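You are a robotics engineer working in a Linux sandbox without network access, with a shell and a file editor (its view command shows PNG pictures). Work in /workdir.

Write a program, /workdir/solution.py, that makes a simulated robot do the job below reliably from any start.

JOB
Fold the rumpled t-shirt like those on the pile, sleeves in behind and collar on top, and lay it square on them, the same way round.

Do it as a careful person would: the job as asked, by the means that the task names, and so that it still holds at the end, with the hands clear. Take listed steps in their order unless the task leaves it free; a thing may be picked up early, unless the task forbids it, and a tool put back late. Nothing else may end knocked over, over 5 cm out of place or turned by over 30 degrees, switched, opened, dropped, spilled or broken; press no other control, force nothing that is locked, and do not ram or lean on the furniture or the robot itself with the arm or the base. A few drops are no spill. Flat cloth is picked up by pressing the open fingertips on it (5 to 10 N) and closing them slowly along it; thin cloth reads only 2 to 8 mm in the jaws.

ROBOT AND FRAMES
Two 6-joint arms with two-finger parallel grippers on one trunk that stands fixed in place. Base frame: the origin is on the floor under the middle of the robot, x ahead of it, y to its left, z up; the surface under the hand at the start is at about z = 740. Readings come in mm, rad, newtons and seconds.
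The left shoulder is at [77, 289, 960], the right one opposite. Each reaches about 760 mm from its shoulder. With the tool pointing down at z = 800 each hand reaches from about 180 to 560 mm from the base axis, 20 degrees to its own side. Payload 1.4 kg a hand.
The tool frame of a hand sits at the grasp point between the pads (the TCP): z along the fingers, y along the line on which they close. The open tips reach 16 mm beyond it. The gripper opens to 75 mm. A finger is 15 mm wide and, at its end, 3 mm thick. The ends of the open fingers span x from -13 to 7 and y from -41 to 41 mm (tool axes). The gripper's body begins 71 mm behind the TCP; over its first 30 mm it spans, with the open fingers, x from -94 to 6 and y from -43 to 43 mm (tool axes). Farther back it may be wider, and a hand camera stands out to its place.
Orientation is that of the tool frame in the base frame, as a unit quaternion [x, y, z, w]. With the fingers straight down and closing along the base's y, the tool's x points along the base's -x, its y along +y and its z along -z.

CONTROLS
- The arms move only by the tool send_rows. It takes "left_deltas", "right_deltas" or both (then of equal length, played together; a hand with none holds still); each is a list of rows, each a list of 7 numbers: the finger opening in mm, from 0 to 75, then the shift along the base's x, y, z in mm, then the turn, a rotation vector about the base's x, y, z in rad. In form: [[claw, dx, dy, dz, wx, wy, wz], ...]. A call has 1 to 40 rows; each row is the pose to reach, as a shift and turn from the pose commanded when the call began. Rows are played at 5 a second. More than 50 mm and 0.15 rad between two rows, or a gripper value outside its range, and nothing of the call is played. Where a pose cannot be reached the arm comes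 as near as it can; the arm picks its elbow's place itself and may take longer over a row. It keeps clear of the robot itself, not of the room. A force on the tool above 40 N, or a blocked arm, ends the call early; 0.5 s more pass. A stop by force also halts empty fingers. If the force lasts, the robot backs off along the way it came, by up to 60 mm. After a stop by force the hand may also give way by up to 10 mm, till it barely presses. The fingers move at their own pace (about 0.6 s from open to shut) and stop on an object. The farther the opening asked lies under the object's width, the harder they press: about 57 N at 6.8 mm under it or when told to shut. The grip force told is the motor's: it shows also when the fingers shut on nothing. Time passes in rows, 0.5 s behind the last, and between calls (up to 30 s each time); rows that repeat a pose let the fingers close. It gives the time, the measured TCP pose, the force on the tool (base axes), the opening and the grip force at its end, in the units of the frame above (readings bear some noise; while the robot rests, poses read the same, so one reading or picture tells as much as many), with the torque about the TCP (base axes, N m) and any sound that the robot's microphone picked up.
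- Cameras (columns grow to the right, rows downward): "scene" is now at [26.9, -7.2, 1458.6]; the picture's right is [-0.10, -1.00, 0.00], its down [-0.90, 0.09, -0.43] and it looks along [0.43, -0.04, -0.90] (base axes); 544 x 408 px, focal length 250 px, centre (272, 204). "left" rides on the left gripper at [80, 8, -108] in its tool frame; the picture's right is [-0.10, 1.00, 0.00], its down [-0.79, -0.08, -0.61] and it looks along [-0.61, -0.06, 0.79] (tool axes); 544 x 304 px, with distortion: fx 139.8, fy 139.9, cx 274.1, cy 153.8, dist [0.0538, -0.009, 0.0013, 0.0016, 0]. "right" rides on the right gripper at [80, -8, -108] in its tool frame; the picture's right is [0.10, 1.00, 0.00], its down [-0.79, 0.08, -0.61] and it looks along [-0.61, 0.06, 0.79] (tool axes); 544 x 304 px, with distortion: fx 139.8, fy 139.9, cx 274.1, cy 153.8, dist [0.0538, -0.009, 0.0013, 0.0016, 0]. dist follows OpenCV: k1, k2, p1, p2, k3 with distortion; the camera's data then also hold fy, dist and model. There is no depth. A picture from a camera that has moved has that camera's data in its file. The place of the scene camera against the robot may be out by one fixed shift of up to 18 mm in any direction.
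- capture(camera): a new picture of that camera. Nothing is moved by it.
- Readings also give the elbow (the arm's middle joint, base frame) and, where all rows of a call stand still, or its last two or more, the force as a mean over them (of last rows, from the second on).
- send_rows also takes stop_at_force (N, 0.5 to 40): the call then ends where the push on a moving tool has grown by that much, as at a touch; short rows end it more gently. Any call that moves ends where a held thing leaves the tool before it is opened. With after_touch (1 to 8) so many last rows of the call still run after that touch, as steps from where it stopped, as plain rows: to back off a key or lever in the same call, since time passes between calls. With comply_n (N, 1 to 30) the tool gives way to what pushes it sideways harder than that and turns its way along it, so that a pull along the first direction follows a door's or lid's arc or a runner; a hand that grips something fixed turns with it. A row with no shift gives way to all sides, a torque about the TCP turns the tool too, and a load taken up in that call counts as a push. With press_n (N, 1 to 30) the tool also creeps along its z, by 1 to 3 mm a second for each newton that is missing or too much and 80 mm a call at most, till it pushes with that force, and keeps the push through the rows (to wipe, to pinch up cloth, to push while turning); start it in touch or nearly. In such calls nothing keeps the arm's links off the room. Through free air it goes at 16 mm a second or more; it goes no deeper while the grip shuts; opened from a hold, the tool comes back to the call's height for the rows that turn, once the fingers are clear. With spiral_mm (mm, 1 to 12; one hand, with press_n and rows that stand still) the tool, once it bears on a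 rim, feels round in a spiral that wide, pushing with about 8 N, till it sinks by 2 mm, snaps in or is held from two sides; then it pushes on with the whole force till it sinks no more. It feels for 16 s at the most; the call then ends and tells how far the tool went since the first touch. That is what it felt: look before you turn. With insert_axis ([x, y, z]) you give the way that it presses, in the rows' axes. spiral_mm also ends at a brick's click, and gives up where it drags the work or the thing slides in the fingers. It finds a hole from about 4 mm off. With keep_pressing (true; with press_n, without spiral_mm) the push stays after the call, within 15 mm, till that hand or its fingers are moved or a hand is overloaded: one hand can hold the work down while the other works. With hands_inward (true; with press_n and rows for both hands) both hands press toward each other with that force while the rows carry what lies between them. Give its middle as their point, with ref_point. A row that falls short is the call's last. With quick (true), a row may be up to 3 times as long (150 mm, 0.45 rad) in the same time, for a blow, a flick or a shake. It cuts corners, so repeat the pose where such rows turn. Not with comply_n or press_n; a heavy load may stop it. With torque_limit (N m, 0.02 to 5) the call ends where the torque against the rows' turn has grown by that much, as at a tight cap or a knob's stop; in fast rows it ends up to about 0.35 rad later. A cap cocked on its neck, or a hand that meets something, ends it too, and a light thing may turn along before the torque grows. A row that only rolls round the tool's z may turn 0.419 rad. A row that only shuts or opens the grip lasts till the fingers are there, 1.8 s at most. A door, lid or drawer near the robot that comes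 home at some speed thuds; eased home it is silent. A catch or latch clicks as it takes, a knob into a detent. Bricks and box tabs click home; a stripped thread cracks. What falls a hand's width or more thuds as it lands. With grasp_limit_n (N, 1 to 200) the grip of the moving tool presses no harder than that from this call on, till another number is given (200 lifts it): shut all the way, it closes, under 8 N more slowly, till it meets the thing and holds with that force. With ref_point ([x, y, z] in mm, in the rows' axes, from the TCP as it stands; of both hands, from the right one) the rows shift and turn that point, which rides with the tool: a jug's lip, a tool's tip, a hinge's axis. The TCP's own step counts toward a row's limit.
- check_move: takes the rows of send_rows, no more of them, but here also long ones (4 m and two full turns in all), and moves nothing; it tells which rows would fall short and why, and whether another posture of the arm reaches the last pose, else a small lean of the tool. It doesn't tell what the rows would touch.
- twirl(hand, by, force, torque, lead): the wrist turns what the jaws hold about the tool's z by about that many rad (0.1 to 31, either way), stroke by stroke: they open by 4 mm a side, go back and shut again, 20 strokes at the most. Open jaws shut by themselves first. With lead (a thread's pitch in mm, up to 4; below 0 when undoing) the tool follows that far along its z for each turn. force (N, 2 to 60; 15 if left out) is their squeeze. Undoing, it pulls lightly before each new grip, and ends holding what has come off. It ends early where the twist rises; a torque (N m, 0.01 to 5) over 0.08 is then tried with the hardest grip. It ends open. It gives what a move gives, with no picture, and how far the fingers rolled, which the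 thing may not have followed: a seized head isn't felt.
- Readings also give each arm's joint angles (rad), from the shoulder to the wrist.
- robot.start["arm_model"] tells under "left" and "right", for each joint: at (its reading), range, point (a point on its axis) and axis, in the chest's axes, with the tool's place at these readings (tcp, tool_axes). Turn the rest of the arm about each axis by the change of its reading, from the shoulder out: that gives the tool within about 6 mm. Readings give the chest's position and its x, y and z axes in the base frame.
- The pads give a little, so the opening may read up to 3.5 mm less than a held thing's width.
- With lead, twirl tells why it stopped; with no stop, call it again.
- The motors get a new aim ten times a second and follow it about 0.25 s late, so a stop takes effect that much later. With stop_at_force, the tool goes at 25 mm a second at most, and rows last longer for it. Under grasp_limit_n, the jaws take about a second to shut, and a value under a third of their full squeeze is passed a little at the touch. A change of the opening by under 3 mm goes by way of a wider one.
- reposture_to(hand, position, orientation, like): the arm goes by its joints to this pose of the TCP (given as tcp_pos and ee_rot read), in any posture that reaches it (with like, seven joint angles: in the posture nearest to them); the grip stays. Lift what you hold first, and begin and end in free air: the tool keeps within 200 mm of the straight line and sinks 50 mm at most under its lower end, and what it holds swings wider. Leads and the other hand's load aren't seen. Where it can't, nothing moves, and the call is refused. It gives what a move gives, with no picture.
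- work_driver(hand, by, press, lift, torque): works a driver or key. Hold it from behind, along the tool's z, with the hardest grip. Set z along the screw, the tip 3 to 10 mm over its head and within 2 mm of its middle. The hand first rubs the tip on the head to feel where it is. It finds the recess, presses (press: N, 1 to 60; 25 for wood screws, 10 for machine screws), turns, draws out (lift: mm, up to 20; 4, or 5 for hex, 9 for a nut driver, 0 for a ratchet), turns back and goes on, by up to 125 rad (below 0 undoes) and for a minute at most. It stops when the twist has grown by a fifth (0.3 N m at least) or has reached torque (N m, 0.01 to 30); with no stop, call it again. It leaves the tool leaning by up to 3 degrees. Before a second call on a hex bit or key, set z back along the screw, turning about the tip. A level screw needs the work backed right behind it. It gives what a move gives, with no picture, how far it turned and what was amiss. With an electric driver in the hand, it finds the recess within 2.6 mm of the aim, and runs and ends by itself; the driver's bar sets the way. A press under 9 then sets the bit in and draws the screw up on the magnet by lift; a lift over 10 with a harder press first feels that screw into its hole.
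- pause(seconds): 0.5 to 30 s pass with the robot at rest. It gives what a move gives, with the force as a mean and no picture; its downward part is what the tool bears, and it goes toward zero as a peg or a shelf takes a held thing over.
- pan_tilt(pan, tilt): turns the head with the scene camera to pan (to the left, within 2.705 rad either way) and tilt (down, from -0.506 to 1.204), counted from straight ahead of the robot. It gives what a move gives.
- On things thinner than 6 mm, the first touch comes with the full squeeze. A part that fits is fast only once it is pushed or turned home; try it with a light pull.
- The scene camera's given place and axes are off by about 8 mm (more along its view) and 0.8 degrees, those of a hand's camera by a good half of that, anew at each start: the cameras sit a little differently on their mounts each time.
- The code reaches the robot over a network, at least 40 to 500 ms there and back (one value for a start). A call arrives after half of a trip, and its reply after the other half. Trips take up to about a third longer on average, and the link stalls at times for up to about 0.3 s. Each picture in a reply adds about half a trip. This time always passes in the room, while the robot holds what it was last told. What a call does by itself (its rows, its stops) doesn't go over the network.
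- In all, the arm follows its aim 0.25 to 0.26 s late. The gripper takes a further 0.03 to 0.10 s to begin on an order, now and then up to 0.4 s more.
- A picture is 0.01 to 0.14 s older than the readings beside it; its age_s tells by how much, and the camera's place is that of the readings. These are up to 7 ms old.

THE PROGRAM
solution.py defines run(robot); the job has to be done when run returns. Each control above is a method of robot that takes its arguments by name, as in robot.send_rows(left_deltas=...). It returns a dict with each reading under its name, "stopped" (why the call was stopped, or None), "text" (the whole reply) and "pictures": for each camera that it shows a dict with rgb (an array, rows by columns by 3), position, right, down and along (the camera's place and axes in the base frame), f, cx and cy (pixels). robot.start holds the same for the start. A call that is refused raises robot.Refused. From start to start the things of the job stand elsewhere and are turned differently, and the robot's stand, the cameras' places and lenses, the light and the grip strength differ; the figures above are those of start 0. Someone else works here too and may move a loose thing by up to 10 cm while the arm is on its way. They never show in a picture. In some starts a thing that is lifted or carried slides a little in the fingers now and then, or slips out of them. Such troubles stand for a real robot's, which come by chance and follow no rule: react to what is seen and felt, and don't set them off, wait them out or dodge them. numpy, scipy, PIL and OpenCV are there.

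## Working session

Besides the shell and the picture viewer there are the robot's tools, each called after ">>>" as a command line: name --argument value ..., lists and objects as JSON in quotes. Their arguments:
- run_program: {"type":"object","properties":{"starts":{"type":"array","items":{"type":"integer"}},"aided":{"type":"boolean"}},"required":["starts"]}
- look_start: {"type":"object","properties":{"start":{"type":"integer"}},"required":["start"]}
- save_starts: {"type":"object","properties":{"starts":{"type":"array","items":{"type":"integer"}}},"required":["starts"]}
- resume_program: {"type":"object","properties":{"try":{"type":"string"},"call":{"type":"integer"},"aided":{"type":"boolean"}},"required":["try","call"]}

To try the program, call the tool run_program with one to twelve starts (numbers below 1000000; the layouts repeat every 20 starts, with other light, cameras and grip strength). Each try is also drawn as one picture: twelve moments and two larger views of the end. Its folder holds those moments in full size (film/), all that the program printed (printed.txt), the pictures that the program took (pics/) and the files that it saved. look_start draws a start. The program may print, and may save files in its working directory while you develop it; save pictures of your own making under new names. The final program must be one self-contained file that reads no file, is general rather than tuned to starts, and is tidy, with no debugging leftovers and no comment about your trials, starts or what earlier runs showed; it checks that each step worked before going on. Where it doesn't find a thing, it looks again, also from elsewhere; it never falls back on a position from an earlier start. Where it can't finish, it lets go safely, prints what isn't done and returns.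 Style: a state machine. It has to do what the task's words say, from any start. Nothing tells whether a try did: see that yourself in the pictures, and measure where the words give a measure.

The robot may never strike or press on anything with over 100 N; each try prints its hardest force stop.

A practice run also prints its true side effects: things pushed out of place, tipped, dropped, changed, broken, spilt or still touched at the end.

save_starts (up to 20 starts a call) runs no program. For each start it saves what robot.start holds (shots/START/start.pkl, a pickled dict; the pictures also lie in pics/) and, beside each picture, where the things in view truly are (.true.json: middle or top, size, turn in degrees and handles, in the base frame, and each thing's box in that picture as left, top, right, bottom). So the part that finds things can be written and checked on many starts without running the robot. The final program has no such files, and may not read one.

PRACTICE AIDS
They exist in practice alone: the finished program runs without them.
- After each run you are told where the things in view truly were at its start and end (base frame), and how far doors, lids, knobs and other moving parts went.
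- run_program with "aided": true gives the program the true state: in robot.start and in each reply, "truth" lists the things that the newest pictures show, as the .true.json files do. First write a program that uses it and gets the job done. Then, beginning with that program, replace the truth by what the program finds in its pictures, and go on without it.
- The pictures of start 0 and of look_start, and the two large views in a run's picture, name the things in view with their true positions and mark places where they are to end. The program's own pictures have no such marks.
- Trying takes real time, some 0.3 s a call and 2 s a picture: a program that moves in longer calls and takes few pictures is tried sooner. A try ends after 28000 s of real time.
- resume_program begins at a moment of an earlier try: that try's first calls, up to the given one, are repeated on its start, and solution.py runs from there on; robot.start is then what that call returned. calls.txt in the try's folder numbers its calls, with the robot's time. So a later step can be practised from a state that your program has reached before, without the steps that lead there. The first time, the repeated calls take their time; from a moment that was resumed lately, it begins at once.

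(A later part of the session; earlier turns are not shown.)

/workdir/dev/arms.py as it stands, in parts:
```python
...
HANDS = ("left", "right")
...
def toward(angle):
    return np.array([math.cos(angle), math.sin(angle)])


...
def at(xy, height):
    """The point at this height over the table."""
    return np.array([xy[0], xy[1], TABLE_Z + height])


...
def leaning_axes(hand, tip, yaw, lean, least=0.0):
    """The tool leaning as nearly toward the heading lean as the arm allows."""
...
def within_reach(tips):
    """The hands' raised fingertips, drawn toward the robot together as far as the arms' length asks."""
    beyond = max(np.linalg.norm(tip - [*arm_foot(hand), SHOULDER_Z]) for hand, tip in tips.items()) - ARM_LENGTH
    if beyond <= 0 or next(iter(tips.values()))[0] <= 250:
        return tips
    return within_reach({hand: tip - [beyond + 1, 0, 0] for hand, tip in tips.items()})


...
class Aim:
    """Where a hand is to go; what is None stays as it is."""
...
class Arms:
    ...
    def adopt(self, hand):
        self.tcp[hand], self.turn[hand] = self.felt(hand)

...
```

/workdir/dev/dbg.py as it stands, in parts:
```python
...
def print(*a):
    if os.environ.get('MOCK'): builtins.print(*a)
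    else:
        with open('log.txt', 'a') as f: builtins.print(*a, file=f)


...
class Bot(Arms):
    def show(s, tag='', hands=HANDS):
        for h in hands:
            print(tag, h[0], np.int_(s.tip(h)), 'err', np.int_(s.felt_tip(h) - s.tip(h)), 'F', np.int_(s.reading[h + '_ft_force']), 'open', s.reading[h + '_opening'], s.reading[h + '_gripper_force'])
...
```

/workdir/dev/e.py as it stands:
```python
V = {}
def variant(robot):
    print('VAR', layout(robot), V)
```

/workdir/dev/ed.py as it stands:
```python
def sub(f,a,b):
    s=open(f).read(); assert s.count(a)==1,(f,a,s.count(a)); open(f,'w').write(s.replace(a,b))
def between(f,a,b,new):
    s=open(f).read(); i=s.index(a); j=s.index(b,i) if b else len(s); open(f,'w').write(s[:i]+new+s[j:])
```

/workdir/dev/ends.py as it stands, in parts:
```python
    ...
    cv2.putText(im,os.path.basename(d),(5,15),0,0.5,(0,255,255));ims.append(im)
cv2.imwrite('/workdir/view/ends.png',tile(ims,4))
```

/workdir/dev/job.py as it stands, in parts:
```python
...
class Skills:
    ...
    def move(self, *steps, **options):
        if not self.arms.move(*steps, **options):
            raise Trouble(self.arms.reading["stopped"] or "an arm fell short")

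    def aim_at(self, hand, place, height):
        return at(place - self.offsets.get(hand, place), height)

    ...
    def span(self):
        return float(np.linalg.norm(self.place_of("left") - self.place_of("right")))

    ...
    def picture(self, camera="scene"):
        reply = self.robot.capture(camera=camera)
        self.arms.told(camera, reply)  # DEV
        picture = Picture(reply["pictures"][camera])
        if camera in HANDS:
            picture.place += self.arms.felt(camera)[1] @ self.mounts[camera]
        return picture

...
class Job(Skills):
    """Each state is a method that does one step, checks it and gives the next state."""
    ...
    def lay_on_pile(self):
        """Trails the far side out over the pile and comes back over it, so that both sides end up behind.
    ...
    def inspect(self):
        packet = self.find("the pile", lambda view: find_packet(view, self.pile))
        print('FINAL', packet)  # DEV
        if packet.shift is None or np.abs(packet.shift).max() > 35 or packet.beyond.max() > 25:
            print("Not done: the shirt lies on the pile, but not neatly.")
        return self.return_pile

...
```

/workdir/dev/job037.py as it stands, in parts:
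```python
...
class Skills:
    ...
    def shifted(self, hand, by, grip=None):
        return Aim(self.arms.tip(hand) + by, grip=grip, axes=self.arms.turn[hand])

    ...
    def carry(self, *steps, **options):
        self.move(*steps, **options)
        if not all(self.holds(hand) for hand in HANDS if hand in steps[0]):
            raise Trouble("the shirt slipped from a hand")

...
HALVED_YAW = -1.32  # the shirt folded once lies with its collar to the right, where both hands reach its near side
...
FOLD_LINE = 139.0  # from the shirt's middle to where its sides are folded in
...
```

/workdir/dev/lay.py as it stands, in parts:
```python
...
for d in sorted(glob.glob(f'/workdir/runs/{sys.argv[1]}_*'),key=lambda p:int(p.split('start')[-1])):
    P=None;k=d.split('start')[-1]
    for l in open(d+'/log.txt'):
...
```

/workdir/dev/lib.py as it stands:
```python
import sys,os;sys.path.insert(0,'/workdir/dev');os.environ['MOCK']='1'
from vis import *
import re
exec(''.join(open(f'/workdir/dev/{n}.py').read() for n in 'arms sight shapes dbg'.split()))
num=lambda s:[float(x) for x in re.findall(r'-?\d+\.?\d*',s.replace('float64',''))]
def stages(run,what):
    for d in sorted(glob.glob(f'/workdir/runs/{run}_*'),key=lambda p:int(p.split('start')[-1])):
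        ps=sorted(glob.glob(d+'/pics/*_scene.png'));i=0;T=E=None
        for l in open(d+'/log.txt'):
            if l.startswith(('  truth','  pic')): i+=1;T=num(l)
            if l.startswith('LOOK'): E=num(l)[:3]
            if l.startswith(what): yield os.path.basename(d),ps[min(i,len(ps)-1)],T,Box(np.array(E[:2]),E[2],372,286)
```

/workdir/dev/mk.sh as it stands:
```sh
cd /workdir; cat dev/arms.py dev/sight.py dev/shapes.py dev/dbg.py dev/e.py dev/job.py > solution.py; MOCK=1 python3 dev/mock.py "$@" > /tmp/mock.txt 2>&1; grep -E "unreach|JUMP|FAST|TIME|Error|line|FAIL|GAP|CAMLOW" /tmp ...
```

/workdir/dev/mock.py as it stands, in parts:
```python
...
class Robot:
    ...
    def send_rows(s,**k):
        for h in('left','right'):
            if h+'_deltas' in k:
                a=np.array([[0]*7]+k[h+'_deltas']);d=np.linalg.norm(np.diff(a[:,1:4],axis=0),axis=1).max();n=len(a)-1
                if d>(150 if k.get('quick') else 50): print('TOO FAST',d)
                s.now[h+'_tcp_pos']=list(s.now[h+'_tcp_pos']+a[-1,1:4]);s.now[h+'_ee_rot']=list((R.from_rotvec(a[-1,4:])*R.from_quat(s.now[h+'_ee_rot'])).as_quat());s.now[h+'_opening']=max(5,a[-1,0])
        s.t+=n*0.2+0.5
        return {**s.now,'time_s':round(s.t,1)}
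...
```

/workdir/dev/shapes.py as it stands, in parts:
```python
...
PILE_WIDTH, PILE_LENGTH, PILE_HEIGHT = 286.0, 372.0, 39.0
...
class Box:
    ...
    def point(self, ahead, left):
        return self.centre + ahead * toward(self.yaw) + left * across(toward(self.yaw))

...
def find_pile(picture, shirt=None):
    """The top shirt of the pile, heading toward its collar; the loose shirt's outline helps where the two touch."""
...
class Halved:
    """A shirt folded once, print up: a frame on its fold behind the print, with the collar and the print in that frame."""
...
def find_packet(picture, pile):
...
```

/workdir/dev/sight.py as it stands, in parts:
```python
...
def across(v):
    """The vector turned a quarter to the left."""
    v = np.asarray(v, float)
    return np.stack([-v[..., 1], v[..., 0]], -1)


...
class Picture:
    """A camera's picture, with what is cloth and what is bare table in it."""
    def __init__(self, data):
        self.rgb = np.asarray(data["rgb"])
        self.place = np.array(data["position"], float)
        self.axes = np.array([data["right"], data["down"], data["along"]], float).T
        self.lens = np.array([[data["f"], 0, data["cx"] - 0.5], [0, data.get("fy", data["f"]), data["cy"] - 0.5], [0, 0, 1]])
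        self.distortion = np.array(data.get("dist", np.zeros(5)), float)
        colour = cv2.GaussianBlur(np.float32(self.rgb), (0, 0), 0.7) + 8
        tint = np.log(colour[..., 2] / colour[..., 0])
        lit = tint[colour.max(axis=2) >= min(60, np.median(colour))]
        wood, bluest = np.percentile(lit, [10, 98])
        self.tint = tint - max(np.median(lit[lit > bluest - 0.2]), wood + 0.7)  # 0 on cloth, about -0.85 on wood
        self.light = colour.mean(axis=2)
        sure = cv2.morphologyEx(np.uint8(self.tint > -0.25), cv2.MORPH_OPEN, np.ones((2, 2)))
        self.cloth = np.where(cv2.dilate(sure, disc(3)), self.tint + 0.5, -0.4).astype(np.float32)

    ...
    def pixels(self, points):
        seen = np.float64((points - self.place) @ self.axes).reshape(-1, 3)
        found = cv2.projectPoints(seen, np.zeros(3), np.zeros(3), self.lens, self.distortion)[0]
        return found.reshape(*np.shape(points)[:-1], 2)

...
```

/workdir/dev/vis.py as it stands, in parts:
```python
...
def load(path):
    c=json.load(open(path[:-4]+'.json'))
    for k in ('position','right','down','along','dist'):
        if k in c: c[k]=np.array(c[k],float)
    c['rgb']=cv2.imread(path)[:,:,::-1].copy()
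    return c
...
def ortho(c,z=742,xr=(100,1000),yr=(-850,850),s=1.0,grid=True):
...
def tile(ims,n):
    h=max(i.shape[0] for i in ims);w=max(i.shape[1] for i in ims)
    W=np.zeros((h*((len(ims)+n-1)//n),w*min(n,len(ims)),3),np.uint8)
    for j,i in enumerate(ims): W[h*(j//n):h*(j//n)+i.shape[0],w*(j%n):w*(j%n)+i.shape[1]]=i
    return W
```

```bash
cd /workdir && python3 - <<'E'
import sys;sys.path.insert(0,'dev')
from ed import *
sub('dev/sight.py','np.percentile(lit, [10, 98])','np.percentile(lit, [10, 99.3])')
sub('dev/sight.py','''        sure = cv2.morphologyEx(np.uint8(self.tint > -0.25), cv2.MORPH_OPEN, np.ones((2, 2)))''',
'''        sure = cv2.morphologyEx(np.uint8((self.tint > -0.25) & (self.light < 220)), cv2.MORPH_OPEN, np.ones((2, 2)))''')
E
python3 dev/t_col2.py | cut -c1-140
```

```text
299
0.3 026_start74 FINAL 0.29 cloth [-7.4 -1.3  1. ] plate [-34.5 -31.7 -30. ] wood [-89.3 -85.5] light 130.0
0.31 026_start74 PACKET 0.28 cloth [-5.3  0.4  4.1] plate [-33.5 -30.5 -28.8] wood [-87.8 -84.3] light 135.0
0.31 037_start133 PACKET 0.24 cloth [-8.8 -0.3  1.5] plate [-33.7 -31.2 -29.7] wood [-94.8 -91. ] light 131.0
0.31 037_start133 FINAL 0.26 cloth [-10.6  -2.    0.3] plate [-35.6 -33.1 -31.6] wood [-96.4 -92.5] light 135.0
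0.32 024_start43 PACKET 0.28 cloth [-4.6  0.6  5.7] plate [-34.3 -31.9 -30.3] wood [-78.8 -61.8] light 126.0
0.33 024_start43 FINAL 0.31 cloth [-8.9 -2.1  3.1] plate [-37.5 -35.1 -33.6] wood [-81.3 -64.2] light 127.0
0.33 026_start65 PACKET 0.23 cloth [-23.1  -1.5   2.1] plate [-37.1 -34.6 -33.3] wood [-84.9 -82. ] light 163.0
0.33 020_start14 PACKET 0.24 cloth [-16.    1.9   5.8] plate [-34.  -31.4 -29.9] wood [-81.7 -79. ] light 169.0
0.33 020_start14 FINAL 0.27 cloth [-19.8  -1.6   2.3] plate [-37.4 -34.9 -33.7] wood [-85.1 -82.3] light 168.0
0.35 033_start106 PACKET 0.25 cloth [-5.6  0.4  4.1] plate [-37.2 -34.4 -32.4] wood [-93.1 -87.6] light 103.0
0.35 033_start106 FINAL 0.26 cloth [-4.4 -1.2  2.4] plate [-38.9 -36.1 -34. ] wood [-94.5 -89.3] light 109.0
0.35 026_start74 waist 0.31 cloth [-1.   1.3  3. ] plate [-36.6 -34.  -32.4] wood [-90.9 -87.4] light 131.0
0.36 020_start3 PACKET 0.2 cloth [-1.2  2.1  4. ] plate [-34.8 -33.6 -32.8] wood [-81.8 -78.6] light 101.0
0.36 026_start65 FINAL 0.25 cloth [-9.  -1.   2.1] plate [-39.5 -37.2 -35.9] wood [-87.3 -84.2] light 155.0
0.36 032_start96 PACKET 0.32 cloth [-3.   1.2  3.8] plate [-38.2 -35.  -33.5] wood [-87.9 -85.4] light 128.0
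0.36 032_start96 FINAL 0.34 cloth [-5.2 -0.6  2.4] plate [-40.1 -36.9 -35.4] wood [-89.4 -87.2] light 128.0
0.36 026_start67 PACKET 0.33 cloth [-6.2  0.4  2.8] plate [-37.7 -36.  -34.6] wood [-83.6 -81.1] light 103.0
0.36 020_start6 PACKET 0.22 cloth [-6.5  0.7  7.3] plate [-38.1 -35.7 -34.2] wood [-85.2 -81.6] light 121.0
0.37 020_start3 FINAL 0.21 cloth [-2.8  0.9  2.8] plate [-37.  -35.7 -34.7] wood [-82.8 -79.6] light 104.0
0.37 024_start43 waist 0.31 cloth [-0.9  0.9  2.7] plate [-38.2 -35.8 -34.4] wood [-82.1 -64.5] light 114.0
0.37 020_start6 FINAL 0.25 cloth [-9.2 -2.5  4.1] plate [-41.9 -39.3 -37.5] wood [-88.3 -85.2] light 128.0
0.37 020_start16 PACKET 0.28 cloth [-4.2  1.6  7.1] plate [-37.9 -35.7 -34.4] wood [-83.8 -81.2] light 109.0
0.43 026_start73 FINAL 0.37 cloth [-8.  -0.3  2.1] plate [-44.2 -43.6 -43.2] wood [-88.9 -73. ] light 138.0
0.43 022_start33 FINAL 0.27 cloth [-3.4  0.6  3.1] plate [-43.9 -42.7 -41.9] wood [-89.4 -85.2] light 125.0
0.43 033_start104 FINAL 0.4 cloth [-9.2  1.6  4.4] plate [-44.  -41.8 -40.5] wood [-90.5 -85.9] light 118.0
--
0.31 026_start74 PACKET 0.28 cloth [-5.3  0.4  4.1] plate [-33.5 -30.5 -28.8] wood [-87.8 -84.3] light 135.0
0.31 037_start133 PACKET 0.24 cloth [-8.8 -0.3  1.5] plate [-33.7 -31.2 -29.7] wood [-94.8 -91. ] light 131.0
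0.33 020_start14 PACKET 0.24 cloth [-16.    1.9   5.8] plate [-34.  -31.4 -29.9] wood [-81.7 -79. ] light 169.0
0.3 026_start74 FINAL 0.29 cloth [-7.4 -1.3  1. ] plate [-34.5 -31.7 -30. ] wood [-89.3 -85.5] light 130.0
0.32 024_start43 PACKET 0.28 cloth [-4.6  0.6  5.7] plate [-34.3 -31.9 -30.3] wood [-78.8 -61.8] light 126.0
0.31 037_start133 FINAL 0.26 cloth [-10.6  -2.    0.3] plate [-35.6 -33.1 -31.6] wood [-96.4 -92.5] light 135.0
0.36 020_start3 PACKET 0.2 cloth [-1.2  2.1  4. ] plate [-34.8 -33.6 -32.8] wood [-81.8 -78.6] light 101.0
0.35 026_start74 waist 0.31 cloth [-1.   1.3  3. ] plate [-36.6 -34.  -32.4] wood [-90.9 -87.4] light 131.0
0.35 033_start106 PACKET 0.25 cloth [-5.6  0.4  4.1] plate [-37.2 -34.4 -32.4] wood [-93.1 -87.6] light 103.0
0.33 026_start65 PACKET 0.23 cloth [-23.1  -1.5   2.1] plate [-37.1 -34.6 -33.3] wood [-84.9 -82. ] light 163.0
--
0.41 026_start64 PACKET 0.33 cloth [-27.8  -0.4   3.3] plate [-42.4 -41.5 -40.6] wood [-86.8 -82.9] light 126.0
0.4 026_start75 PACKET 0.35 cloth [-27.4  -0.2   4.2] plate [-41.8 -40.5 -39.5] wood [-88.8 -84.3] light 116.0
0.4 020_start17 FINAL 0.41 cloth [-24.4  -4.    2.1] plate [-44.8 -43.5 -42.1] wood [-89.4 -84.4] light 159.0
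0.33 026_start65 PACKET 0.23 cloth [-23.1  -1.5   2.1] plate [-37.1 -34.6 -33.3] wood [-84.9 -82. ] light 163.0
0.41 037_start130 PACKET 0.39 cloth [-21.1  -1.3   4.2] plate [-43.5 -42.4 -41.5] wood [-87.2 -63.7] light 122.0
0.39 020_start17 PACKET 0.37 cloth [-20.5  -0.5   5.6] plate [-40.7 -39.5 -38.4] wood [-85.5 -81. ] light 158.0
0.41 033_start101 PACKET 0.45 cloth [-20.3  -1.1   3. ] plate [-42.6 -41.8 -41.1] wood [-88.1 -85.4] light 118.0
0.39 020_start11 FINAL 0.44 cloth [-20.2  -5.4   1.4] plate [-45.  -44.  -43.1] wood [-88.8 -86. ] light 123.0
0.33 020_start14 FINAL 0.27 cloth [-19.8  -1.6   2.3] plate [-37.4 -34.9 -33.7] wood [-85.1 -82.3] light 168.0
0.4 020_start9 FINAL 0.35 cloth [-18.6  -0.9   3.6] plate [-42.5 -41.3 -39.5] wood [-89.4 -85. ] light 111.0
[np.float32(149.0), np.float32(153.0), np.float32(155.0), np.float32(156.0), np.float32(157.0), np.float32(158.0), np.float32(159.0), np.flo
```

```bash
cd /workdir && sed -i 's/(self.tint > -0.25) & /(self.tint > -0.22) \& /' dev/sight.py && grep -E "reg|^hang|^laid|LOOK" runs/037_start131/log.txt | tail -8
cat > dev/x1.py <<'E'


def run(robot):
    job = Job(robot)
    s = job
    s.offsets.get = lambda hand, p: np.array(OFF[hand])
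    s.pile = find_pile(s.picture())
    s.halved = Halved(None, None, 147)
    s.taut = s.span() + 8
    s.lay_on_pile()
    s.inspect()
    yaw = s.pile.yaw
    def P(a, l, h, y=yaw + 1.57, grip=None, **k):
        return {**k, "right": Aim(s.aim_at("right", s.pile.point(a, l), PILE_HEIGHT + h), y, grip)}
    def shot(tag):
        s.arms.move({"right": Aim([300, -520, 980], 0.0)})
        print('FINAL', find_packet(s.picture(), s.pile), tag)
    for a, l, y in ((-135, 90, yaw + 0.3), (-150, 10, yaw + 0.1)):
        s.arms.move(P(a, l, 90, y, 50), P(a, l, 14, y, speed=90))
        s.arms.move({"rows": 4, "right": Aim()}, press_n=8, insert_axis=[0, 0, -1]); s.arms.adopt("right")
        s.arms.show('pat', ['right']); s.picture()
        s.arms.move(P(a, l, 90, y))
    shot('pat')
    for h in (30, 20):
        for (a0, l0), (a1, l1), y in (((-40, 50), (-205, 135), yaw + 0.0),):
            s.arms.move(P(a0, l0, 90, y, 45), P(a0, l0, h + 8, y, speed=90), P(a1, l1, h, y, speed=90))
            s.arms.show('wipe', ['right']); s.picture()
            s.arms.move(P(a1, l1, 100, y))
        shot('wipe')
E
cat > dev/mkx.sh <<'E'
cd /workdir; (cat dev/arms.py dev/sight.py dev/shapes.py dev/dbg.py dev/e.py dev/job.py dev/$1.py; python3 - $2 <<'P'
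import sys,re
o={}
for l in open(f'runs/{sys.argv[1]}/log.txt'):
    if l.startswith('  reg'): o[{'l':'left','r':'right'}[l[6]]]=[float(x) for x in re.findall(r'-?\d+\.?\d*',l)][:2]
print('OFF =',o)
P
) > solution.py; python3 -m py_compile solution.py; tail -1 solution.py; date
E
sh dev/mkx.sh x1 037_start131
```

```text
LOOK [ 463.9 -564. ] -0.01 t 93.2
LOOK [ 519.5 -360.2] -1.04 t 108.1
  reg l [-2.4 -5.9] [-1.1 -3.9] 0.83
  reg r [  2. -10.] [ 2.  -7.7] 1.0
hang l [ 362 -246 1289] err [  0   8 -10] F [-1  1 -1] open 4.3 58.3
hang r [ 501 -451 1286] err [-3  0 -8] F [-4  5 -5] open 5.3 57.8
laid l [ 331 -281  805] err [5 4 3] F [1 0 4] open 4.3 58.6
laid r [ 471 -486  802] err [-2  0 -8] F [1 1 3] open 5.3 58.0
OFF = {'left': [-2.4, -5.9], 'right': [2.0, -10.0]}
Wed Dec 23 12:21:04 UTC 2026
```

>>> resume_program --try "037_start131" --call 55 --aided true

```text
start 131: the program ran to its end; ended at 196 s after 36 calls; force stops 0; side effects: shirt pile was pushed out of place; picture: runs/038_start131/film.png
truly, at the start (base frame, mm): blue t-shirt middle [431.0, 34.0, 753.0], its own corners (two of the hem, then the upper outer ends) [[674.0, 115.0, 742.0], [550.0, -306.0, 742.0], [255.0, -23.0, 741.0], [307.0, -28.0, 751.0]], the middle of its top edge [346.0, 215.0, 747.0], 46% lying open
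truly, at the end (base frame, mm): blue t-shirt middle [518.0, -336.0, 791.0], its own corners (two of the hem, then the upper outer ends) [[596.0, -438.0, 781.0], [557.0, -469.0, 781.0], [588.0, -349.0, 794.0], [524.0, -394.0, 780.0]], the middle of its top edge [617.0, -498.0, 781.0], 29% lying open; folded blue t-shirt middle [524.0, -351.0, 769.0], turned -149.0 degrees; folded blue t-shirt middle [512.0, -354.0, 749.0], turned -151.0 degrees
```

```bash
cd /workdir; python3 dev/lay.py 038 1; grep -E "^(pat|wipe)|NOTE" runs/038_start131/log.txt; cat > dev/seq.py <<'E'
# seq.py RUNDIR: enlarged raw crops around the pile in all scene pictures
import sys;sys.path.insert(0,'/workdir/dev')
from lib import *
ims=[]
for d in sys.argv[1:]:
  for p in sorted(glob.glob(f'/workdir/runs/{d}*/pics/*_scene.png'))[-12:]:
    P=Picture(load(p));c=P.pixels(at([510,-345],40)[None])[0];im=cv2.warpAffine(cv2.imread(p),np.float32([[2.3,0,185-2.3*c[0]],[0,2.3,165-2.3*c[1]]]),(380,340),flags=cv2.INTER_CUBIC)
    cv2.putText(im,d+' '+p[-13:-10],(5,15),0,0.5,(0,255,255));ims.append(im)
cv2.imwrite('/workdir/view/ends.png',tile(ims,4))
E
python3 dev/seq.py 038
```

```text
pat r [ 527 -186  794] err [0 0 0] F [0 0 4] open 49.9 0.2
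pat r [ 450 -215  782] err [0 0 0] F [-3  0  9] open 49.9 0.1
wipe r [ 530 -105  809] err [ 0  0 -3] F [-7 -2  0] open 44.6 0.2
wipe r [ 530 -105  799] err [ 0 -2 -4] F [-5 -1  0] open 44.6 0.1Traceback (most recent call last):
  File "/workdir/dev/lay.py", line 16, in <module>
    if l.startswith('PACKET') and len(sys.argv)>2: n=num(l);print('\n   held L',L,'R',Rr,o,'neck',loc(T[12:14]),'far',f(n[:2]),'bey',f(n[2:6]),'cr',f(n[6:7]),'sh',f(n[7:9]),'fs',f(n[9:10]),'lag',f(n[-1:]),'early'*('True' in l),end='')
                                                                                ^
NameError: name 'L' is not defined. Did you mean: 'l'?
```

View /workdir/view/ends.png

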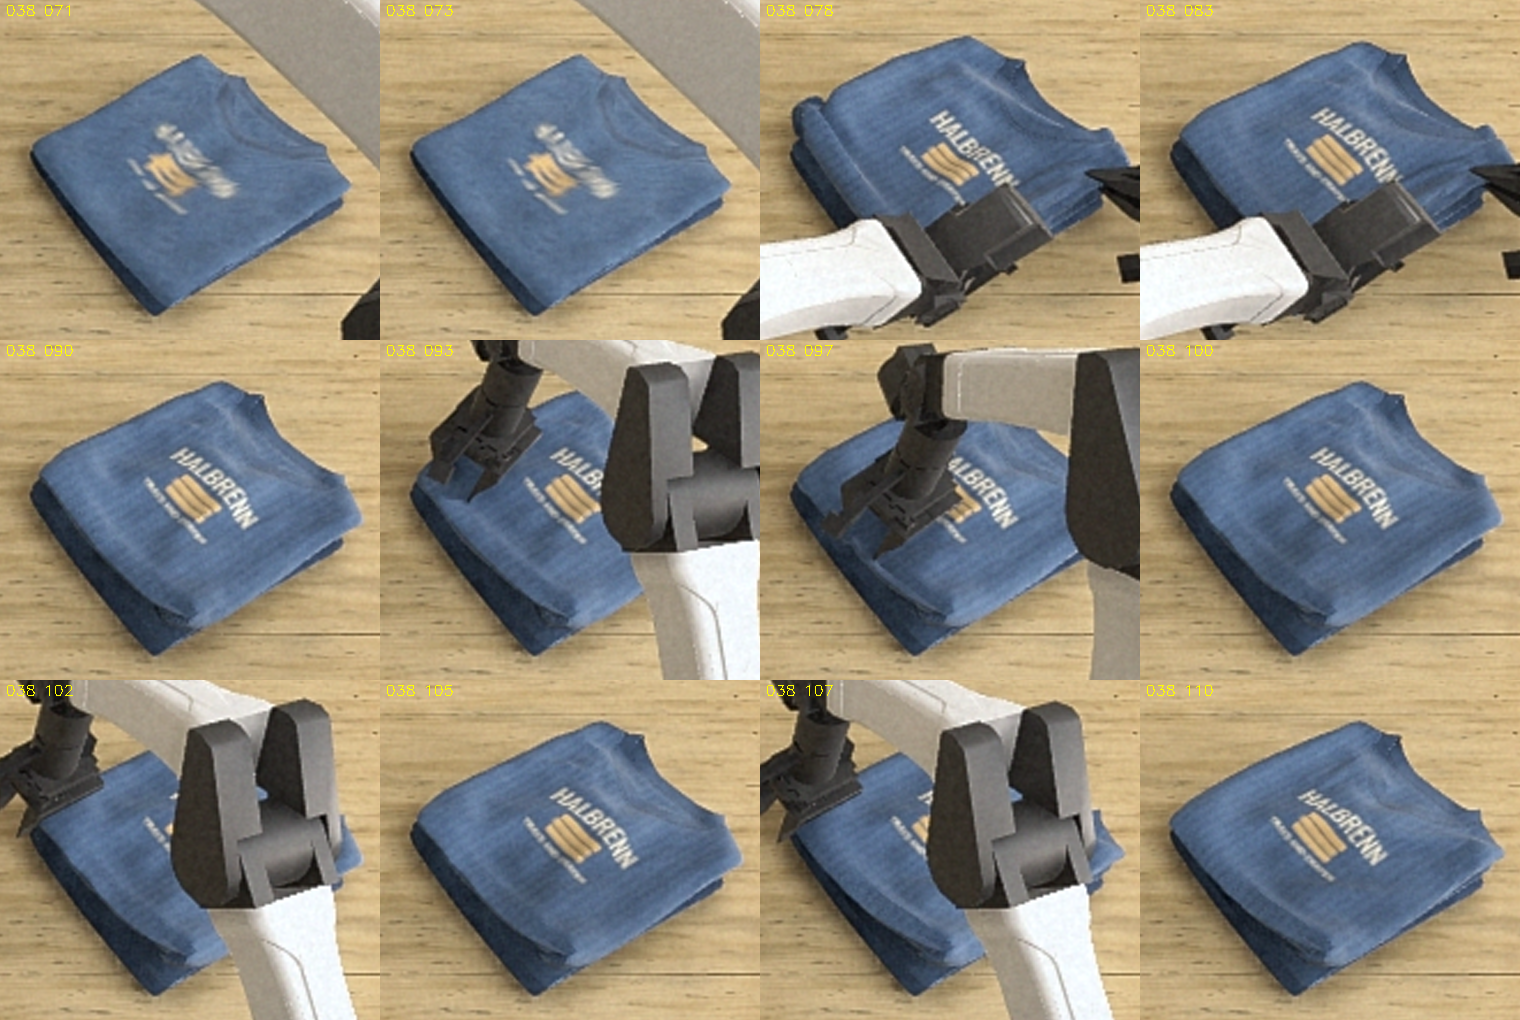

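```bash
cd /workdir && sed -i 's/^    P=None;k=/    L=Rr=o=P=None;k=/' dev/lay.py; python3 dev/lay.py 038 1; grep -E "truth|PILE" runs/038_start131/log.txt | cut -c1-40,95-300 | head -12
```

```text
   held L None R None None neck 167,-9 far 23,20 bey 6,28,-8,1 cr 8 sh 11,-9 fs 169 lag 15 
   held L -146,-123 R 105,-117 5.0 neck 172,-5 far -1,-3 bey 11,2,-8,1 cr 6 sh 23,-7 fs 179 lag 23 early
   FINAL neck 175,0 hem 114,15 120,-35 slv 33,55 37,-22 top 820 corn -161,-133 -175,121 152,126 155,-135 far -1,-2 bey 4,1,-6,1 cr 7 sh 22,-5 
   FINAL neck 174,-1 hem 114,15 120,-35 slv 33,55 37,-22 top 821 corn -162,-130 -176,120 152,126 155,-135 far -2,-2 bey 4,0,-6,1 cr 7 sh 21,-5 
   FINAL neck 174,-1 hem 114,15 120,-35 slv 33,55 37,-22 top 821 corn -162,-130 -176,120 152,126 155,-135 far -2,-2 bey 4,0,-6,1 cr 7 sh 21,-5 
   FINAL neck 174,4 hem 112,17 118,-32 slv 31,56 37,-22 top 822 corn -161,-127 -183,126 149,-138 152,123 far -2,-1 bey -1,3,-6,1 cr 7 sh 9,6 
  truth [[479, 73, 850], [492, 75, 1115]90] top 1218.0 corners [[536, 11, 1166], [486, 357, 900], [396, 322, 1140], [506, 15, 1028]] centre [473.0, 202.0, 1051.0]
  truth [[627, -423, 781], [551, -471, 799, 788] top 833.0 corners [[717, -409, 798], [588, -137, 791], [336, -252, 806], [476, -545, 810]] centre [524.0, -332.0, 794.0]
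  PILE [([524, -351, 769], -59.0), ([512
  truth [[594, -442, 781], [555, -472, 701, 789] top 833.0 corners [[709, -417, 802], [537, -139, 808], [339, -260, 806], [483, -552, 808]] centre [517.0, -341.0, 795.0]
  PILE [([524, -351, 769], -59.0), ([512
  PILE [([524, -351, 769], -59.0), ([512
  PILE [([524, -351, 769], -59.0), ([512
  truth [[595, -441, 781], [556, -472, 701, 781] top 820.0 corners [[710, -416, 802], [538, -139, 808], [327, -281, 808], [488, -553, 784]] centre [517.0, -340.0, 792.0]
  PILE [([524, -351, 769], -59.0)]
  truth [[595, -441, 781], [556, -472, 701, 781] top 820.0 corners [[710, -416, 802], [541, -139, 793], [328, -281, 809], [476, -550, 781]] centre [517.0, -340.0, 791.0]
  PILE [([524, -351, 769], -59.0), ([512
  truth [[595, -441, 781], [556, -472, 701, 781] top 821.0 corners [[710, -416, 802], [533, -138, 801], [330, -278, 810], [488, -553, 784]] centre [517.0, -340.0, 791.0]
```

```bash
cd /workdir && cat > dev/x2.py <<'E'


def run(robot):
    s = Job(robot)
    s.offsets.get = lambda hand, p: np.array(OFF[hand])
    def shot(tag):
        print('SHOT', tag); s.picture(); s.picture('left'); s.arms.show(tag)
    def go(l, r, **k): s.arms.move({"left": s.shifted("left", l), "right": s.shifted("right", r)}, **k)
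    shot('base')
    go([0, 0, -30], [0, 0, 30]); shot('tilt60')
    go([0, 0, 30], [0, 0, -30]); shot('back')
    a = across(toward(HALVED_YAW))
    rows = [[0, *(k * a), z, 0, 0, 0] for k, z in ((50, 0), (-40, 0), (50, 0), (-40, 0), (0, 0), (0, 70), (0, -30), (0, 70), (0, -30), (0, 0), (0, 0), (0, 0), (0, 0))]
    s.arms.reading = robot.send_rows(left_deltas=rows, right_deltas=rows, quick=True); print(s.arms.reading['stopped'])
    shot('shake')
E
sh dev/mkx.sh x2 037_start131
```

```text
OFF = {'left': [-2.4, -5.9], 'right': [2.0, -10.0]}
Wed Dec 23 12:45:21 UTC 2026
```

>>> resume_program --try "037_start131" --call 55 --aided true

```text
start 131: the program ran to its end; ended at 132 s after 12 calls; force stops 0; side effects: shirt pile was pushed out of place; work shirt is still touched; picture: runs/039_start131/film.png
truly, at the start (base frame, mm): blue t-shirt middle [431.0, 34.0, 753.0], its own corners (two of the hem, then the upper outer ends) [[674.0, 115.0, 742.0], [550.0, -306.0, 742.0], [255.0, -23.0, 741.0], [307.0, -28.0, 751.0]], the middle of its top edge [346.0, 215.0, 747.0], 46% lying open
truly, at the end (base frame, mm): blue t-shirt middle [481.0, 214.0, 1113.0], its own corners (two of the hem, then the upper outer ends) [[476.0, 95.0, 908.0], [494.0, 77.0, 1171.0], [475.0, 152.0, 1075.0], [557.0, 212.0, 820.0]], the middle of its top edge [507.0, 30.0, 1146.0], 11% lying open
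```

```bash
cd /workdir; grep -v PILE runs/039_start131/log.txt | cut -c1-250; cat > dev/t_x2.py <<'E'
import sys;sys.path.insert(0,'/workdir/dev')
from lib import *
ims=[];n=int(sys.argv[2])
for p in sorted(glob.glob(f'/workdir/runs/{sys.argv[1]}*/pics/*_scene.png'))[-n:]: ims.append(cv2.resize(cv2.imread(p)[20:270,20:320],None,fx=1.35,fy=1.35,interpolation=cv2.INTER_CUBIC))
for p in sorted(glob.glob(f'/workdir/runs/{sys.argv[1]}*/pics/*_left.png'))[-n:]: ims.append(cv2.resize(cv2.imread(p),None,fx=.745,fy=.745,interpolation=cv2.INTER_AREA))
cv2.imwrite('/workdir/view/t.png',tile(ims,n))
E
python3 dev/t_x2.py 039 4
```

```text
SHOT base
  truth [[479, 73, 850], [492, 75, 1115], [470, 116, 1134], [541, 184, 756]] neck [514, 25, 1090] top 1218.0 corners [[536, 11, 1166], [486, 357, 900], [396, 322, 1140], [506, 15, 1028]] centre [473.0, 202.0, 1051.0]
base l [ 430  326 1207] err [0 0 0] F [2 0 2] open 4.3 57.9
base r [ 488   85 1198] err [0 0 0] F [4 3 3] open 5.3 58.1
SHOT tilt60
  truth [[520, 15, 895], [489, 63, 1159], [466, 103, 1171], [549, 125, 785]] neck [525, 16, 1139] top 1249.0 corners [[544, 13, 1218], [437, 347, 1155], [393, 306, 1134], [524, -5, 1073]] centre [475.0, 171.0, 1065.0]
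tilt60 l [ 430  326 1177] err [ 1 -1  2] F [2 0 3] open 4.3 57.7
tilt60 r [ 488   85 1228] err [1 2 9] F [-4 -2 -6] open 5.3 58.2
SHOT back
  truth [[474, 85, 846], [491, 76, 1110], [473, 118, 1127], [533, 207, 756]] neck [510, 29, 1084] top 1223.0 corners [[531, 9, 1160], [490, 368, 908], [402, 324, 1144], [490, 25, 1191]] centre [475.0, 207.0, 1051.0]
back l [ 430  326 1207] err [4 0 6] F [-1  0 -4] open 4.3 57.9
back r [ 488   85 1198] err [-1  0 -4] F [5 4 4] open 5.3 57.6
None
SHOT shake
  truth [[486, 105, 909], [493, 79, 1172], [453, 149, 1076], [540, 227, 823]] neck [510, 35, 1145] top 1297.0 corners [[531, 10, 1219], [494, 389, 974], [416, 345, 1280], [492, 26, 1253]] centre [479.0, 218.0, 1116.0]
shake l [ 430  326 1207] err [ 6  3 82] F [ 0 -1 -2] open 4.3 58.1
shake r [ 488   85 1198] err [ 3  1 60] F [-1 -1 -4] open 5.3 58.1
```

View /workdir/view/t.png

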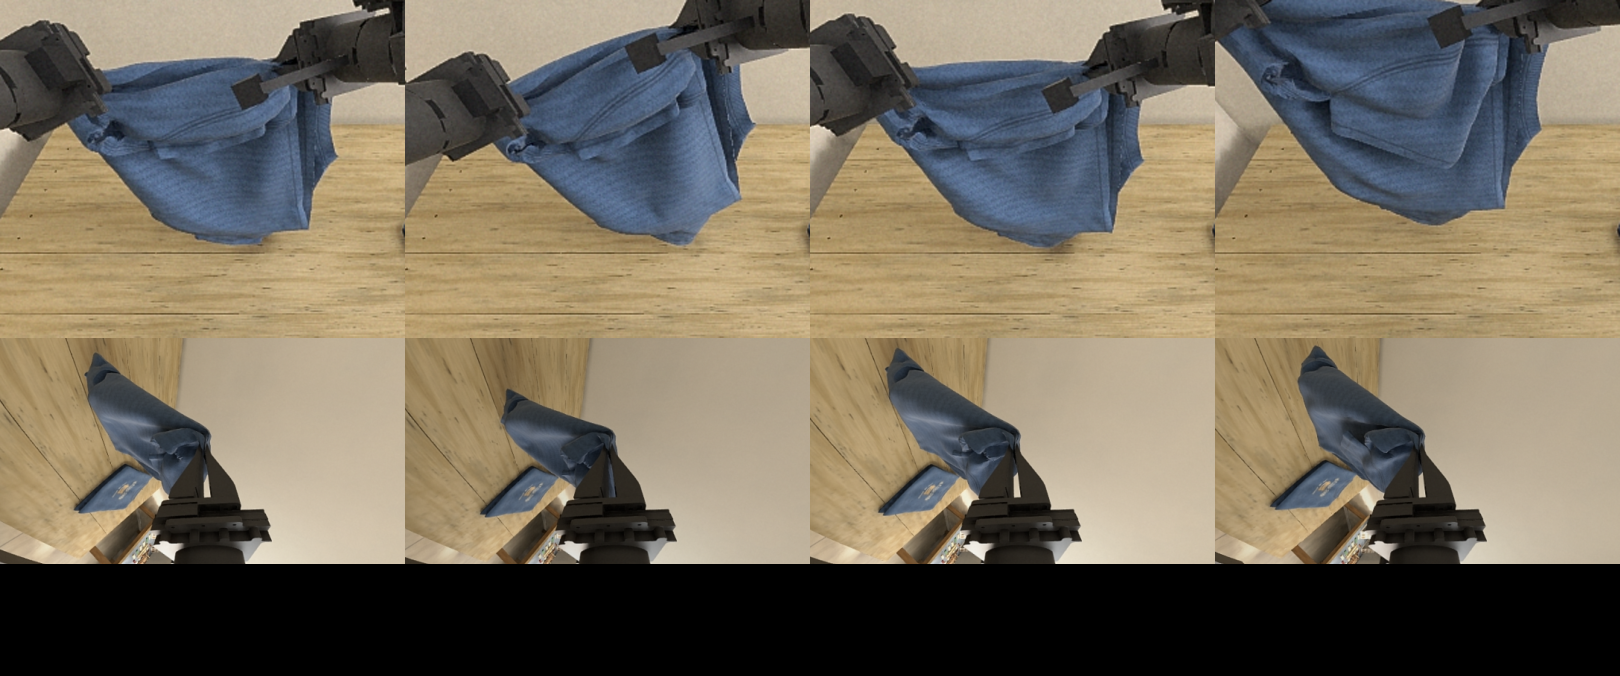

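```bash
cd /workdir && cat > dev/x3.py <<'E'


def run(robot):
    s = self = Job(robot)
    s.offsets.get = lambda hand, p: np.array(OFF[hand])
    s.pile = find_pile(s.picture())
    s.taut = s.span() + 8
    yaw = s.pile.yaw
    shift, lag = np.array([-162, 16.0]), 15
    def both(out, height, skew=0.0, **step):
        low = height < 100
        along = shift[0] + (lag / 2 if low else -lag / 2)
        places = {"left": self.pile.point(along, out - FOLD_LINE + skew - 3),
                  "right": self.pile.point(along + self.taut, out - FOLD_LINE - skew + 12)}
        tips = {h: self.aim_at(h, places[h], PILE_HEIGHT + height - 3 * (h == "right")) for h in HANDS}
        left, right = within_reach(tips).values()
        return {**step, "left": Aim(left, axes=leaning_axes("left", left, yaw, yaw + 0.15, 0.8)) if low else Aim(left, yaw),
                "right": Aim(right, axes=leaning_axes("right", right, yaw, yaw + 1.4, 1.05 if low else 0.6))}
    paths = {'N': [(110, 440), (260, 325), (365, 225)], 'E': [(60, 450), (170, 350), (365, 225)],
             'F': [(20, 460), (110, 325), (365, 225)], 'G': [(20, 460), (110, 325), (240, 235), (375, 245)]}
    for i, k in enumerate('FEGNF'):
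        if i: self.carry(both(60, 200), both(100, 400))
        self.carry(both(min(60, paths[k][0][0]), 510), {"rows": 2}, speed=190)
        self.carry(*[both(*p) for p in paths[k]], speed=200)
        s.picture(); s.picture('left')
        self.carry(both(232, 232), both(10 + shift[1], 40, speed=170), both(shift[1], 26, speed=100), speed=200)
        self.arms.show('laid')
        print('PACKET', find_packet(self.picture(), self.pile), k)
E
sh dev/mkx.sh x3 037_start131
```

```text
OFF = {'left': [-2.4, -5.9], 'right': [2.0, -10.0]}
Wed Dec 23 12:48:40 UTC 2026
```

>>> resume_program --try "037_start131" --call 55 --aided true

```text
start 131: the program ran to its end; ended at 187 s after 36 calls; force stops 0; side effects: shirt pile was pushed out of place; work shirt is still touched; picture: runs/040_start131/film.png
truly, at the start (base frame, mm): blue t-shirt middle [431.0, 34.0, 753.0], its own corners (two of the hem, then the upper outer ends) [[674.0, 115.0, 742.0], [550.0, -306.0, 742.0], [255.0, -23.0, 741.0], [307.0, -28.0, 751.0]], the middle of its top edge [346.0, 215.0, 747.0], 46% lying open
truly, at the end (base frame, mm): blue t-shirt middle [518.0, -337.0, 793.0], its own corners (two of the hem, then the upper outer ends) [[599.0, -434.0, 781.0], [558.0, -468.0, 781.0], [589.0, -354.0, 792.0], [506.0, -415.0, 780.0]], the middle of its top edge [609.0, -503.0, 783.0], 28% lying open; folded blue t-shirt middle [524.0, -351.0, 769.0], turned -149.0 degrees; folded blue t-shirt middle [512.0, -354.0, 749.0], turned -151.0 degrees
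```

```bash
cd /workdir; python3 dev/lay.py 040 1; grep -o "top [0-9]*" runs/040_start131/log.txt | tr '\n' ' '; cat > dev/t_x3.py <<'E'
import sys;sys.path.insert(0,'/workdir/dev')
from lib import *
ims=[];n=int(sys.argv[2])
S=sorted(glob.glob(f'/workdir/runs/{sys.argv[1]}*/pics/*_scene.png'))[-2*n:]
for p in S[::2]+S[1::2]:
    P=Picture(load(p));c=P.pixels(at([530,-335],40)[None])[0];ims.append(cv2.warpAffine(cv2.imread(p),np.float32([[2,0,165-2*c[0]],[0,2,175-2*c[1]]]),(330,330),flags=cv2.INTER_CUBIC))
for p in sorted(glob.glob(f'/workdir/runs/{sys.argv[1]}*/pics/*_left.png'))[-n:]: ims.append(cv2.resize(cv2.imread(p)[:200,100:320],None,fx=1.5,fy=1.5))
cv2.imwrite('/workdir/view/t.png',tile(ims,n))
E
python3 dev/t_x3.py 040 5
```

```text
   held L -153,-123 R 98,-116 5.3 neck 171,-11 far -6,-3 bey 8,0,-9,1 cr 7 sh 12,-9 fs 177 lag 177 
   held L -153,-123 R 98,-115 5.0 neck 170,-6 far 2,2 bey 5,5,-8,1 cr 6 sh 11,-9 fs 173 lag 173 
   held L -153,-122 R 98,-116 4.7 neck 174,-6 far 18,11 bey 7,20,-9,1 cr 6 sh 15,-11 fs 175 lag 175 
   held L -153,-123 R 97,-116 4.7 neck 172,-5 far 12,18 bey 5,20,-9,1 cr 6 sh 13,-9 fs 169 lag 169 
   held L -153,-122 R 97,-116 4.7 neck 174,-5 far -2,0 bey 4,1,-9,1 cr 6 sh 17,-6 fs 175 lag 175 
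top 1218 top 1025 top 832 top 1026 top 833 top 1043 top 829 top 1023 top 831 top 1022 top 829 
```

View /workdir/view/t.png

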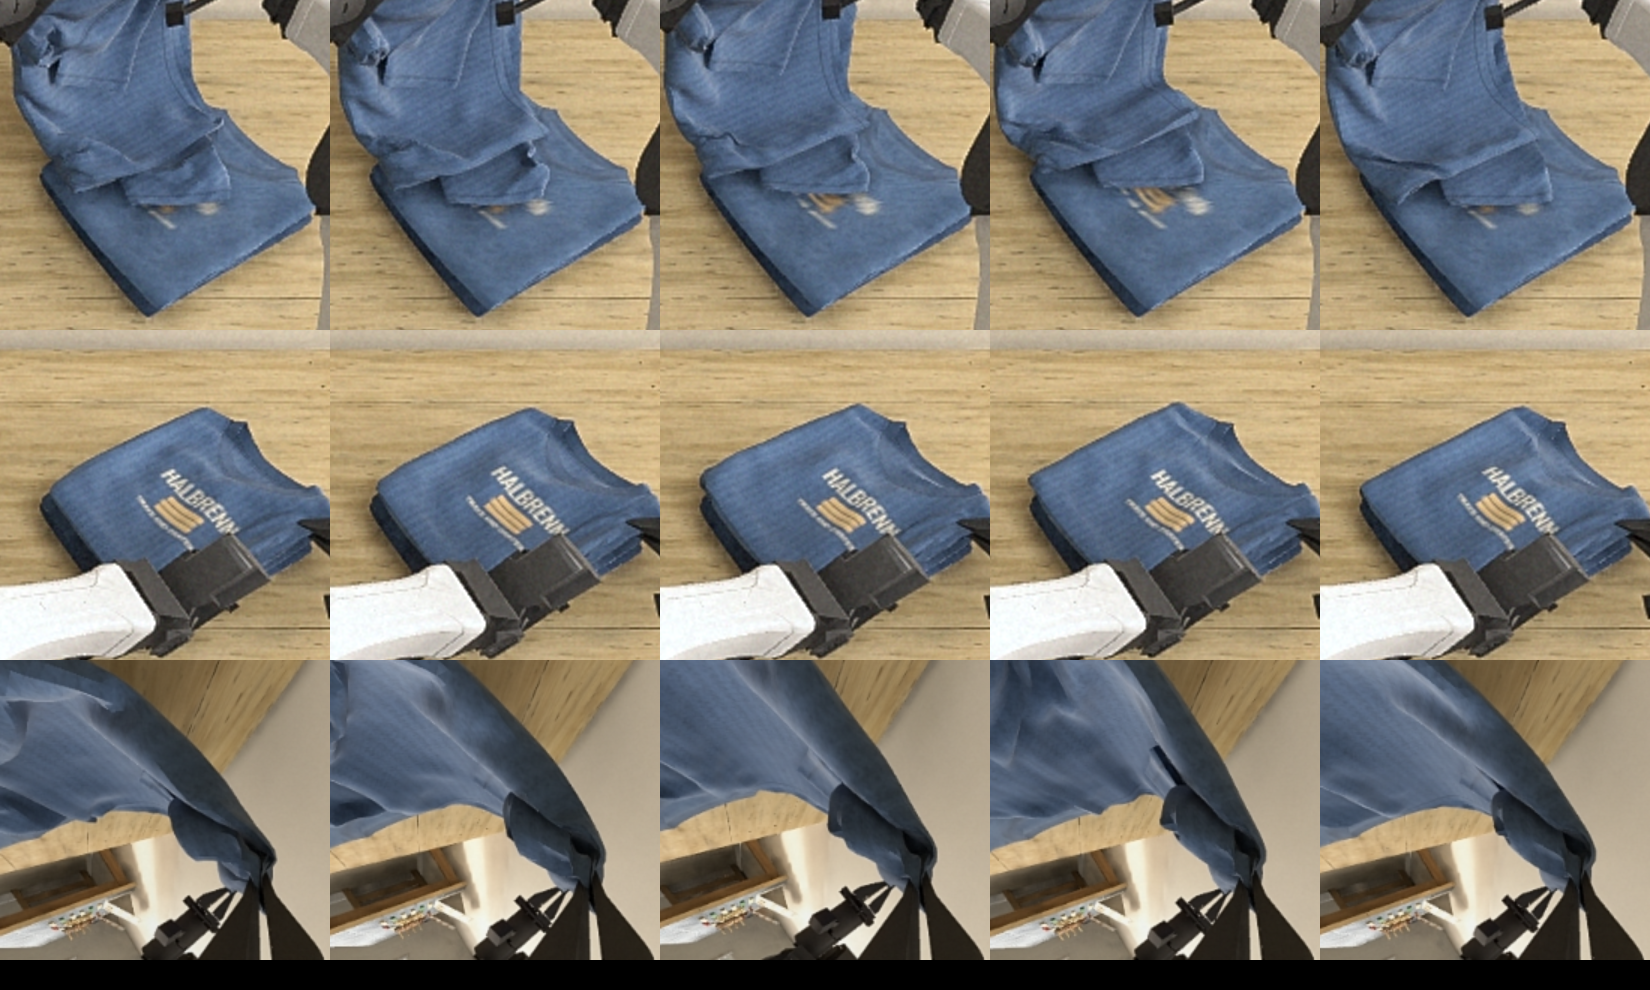

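```bash
cd /workdir && grep -E "^up" runs/037_start124/log.txt | tail -2; for r in 033 036 037; do python3 dev/lay.py $r 1 | grep early; done; cat > dev/t_h2.py <<'E'
import sys;sys.path.insert(0,'/workdir/dev')
from lib import *
ims=[]
for d,p,T,E in stages(sys.argv[1],'LAY'):
    im=ortho(load(p),z=745,xr=(200,850),yr=(-170,450),s=0.42)
    cv2.putText(im,d[-3:],(30,im.shape[0]-5),0,0.5,(0,255,255));ims.append(im)
cv2.imwrite('/workdir/view/t.png',tile(ims,6))
E
python3 dev/t_h2.py 037
```

```text
up l [293 272 810] err [-3  1 -4] F [ 0  0 -3] open 3.9 55.5
up r [323  54 810] err [  0  -7 -12] F [ 1  1 -2] open 7.0 48.3
   held L -115,-119 R 136,-114 4.7 neck 157,51 far -3,8 bey -5,9,-5,1 cr 6 sh 10,5 fs 162 lag 36 early
   held L -161,-117 R 76,-117 7.0 neck 164,-48 far -7,-12 bey -1,-5,-2,4 cr 15 sh 17,-36 fs 175 lag 13 early
   held L -196,-129 R 40,-108 4.2 neck 101,-10 far -22,-6 bey -42,-4,27,1 cr 9 sh 11,-13 fs 132 lag 15 early
   held L -193,-128 R 43,-112 4.2 neck 107,-7 far -15,-4 bey -42,-1,22,1 cr 9 sh 17,-15 fs 125 lag 15 early
   held L -153,-122 R 95,-118 4.6 neck 171,-27 far 0,1 bey -10,1,-7,1 cr 6 sh 19,-21 fs 166 lag 15 early
```

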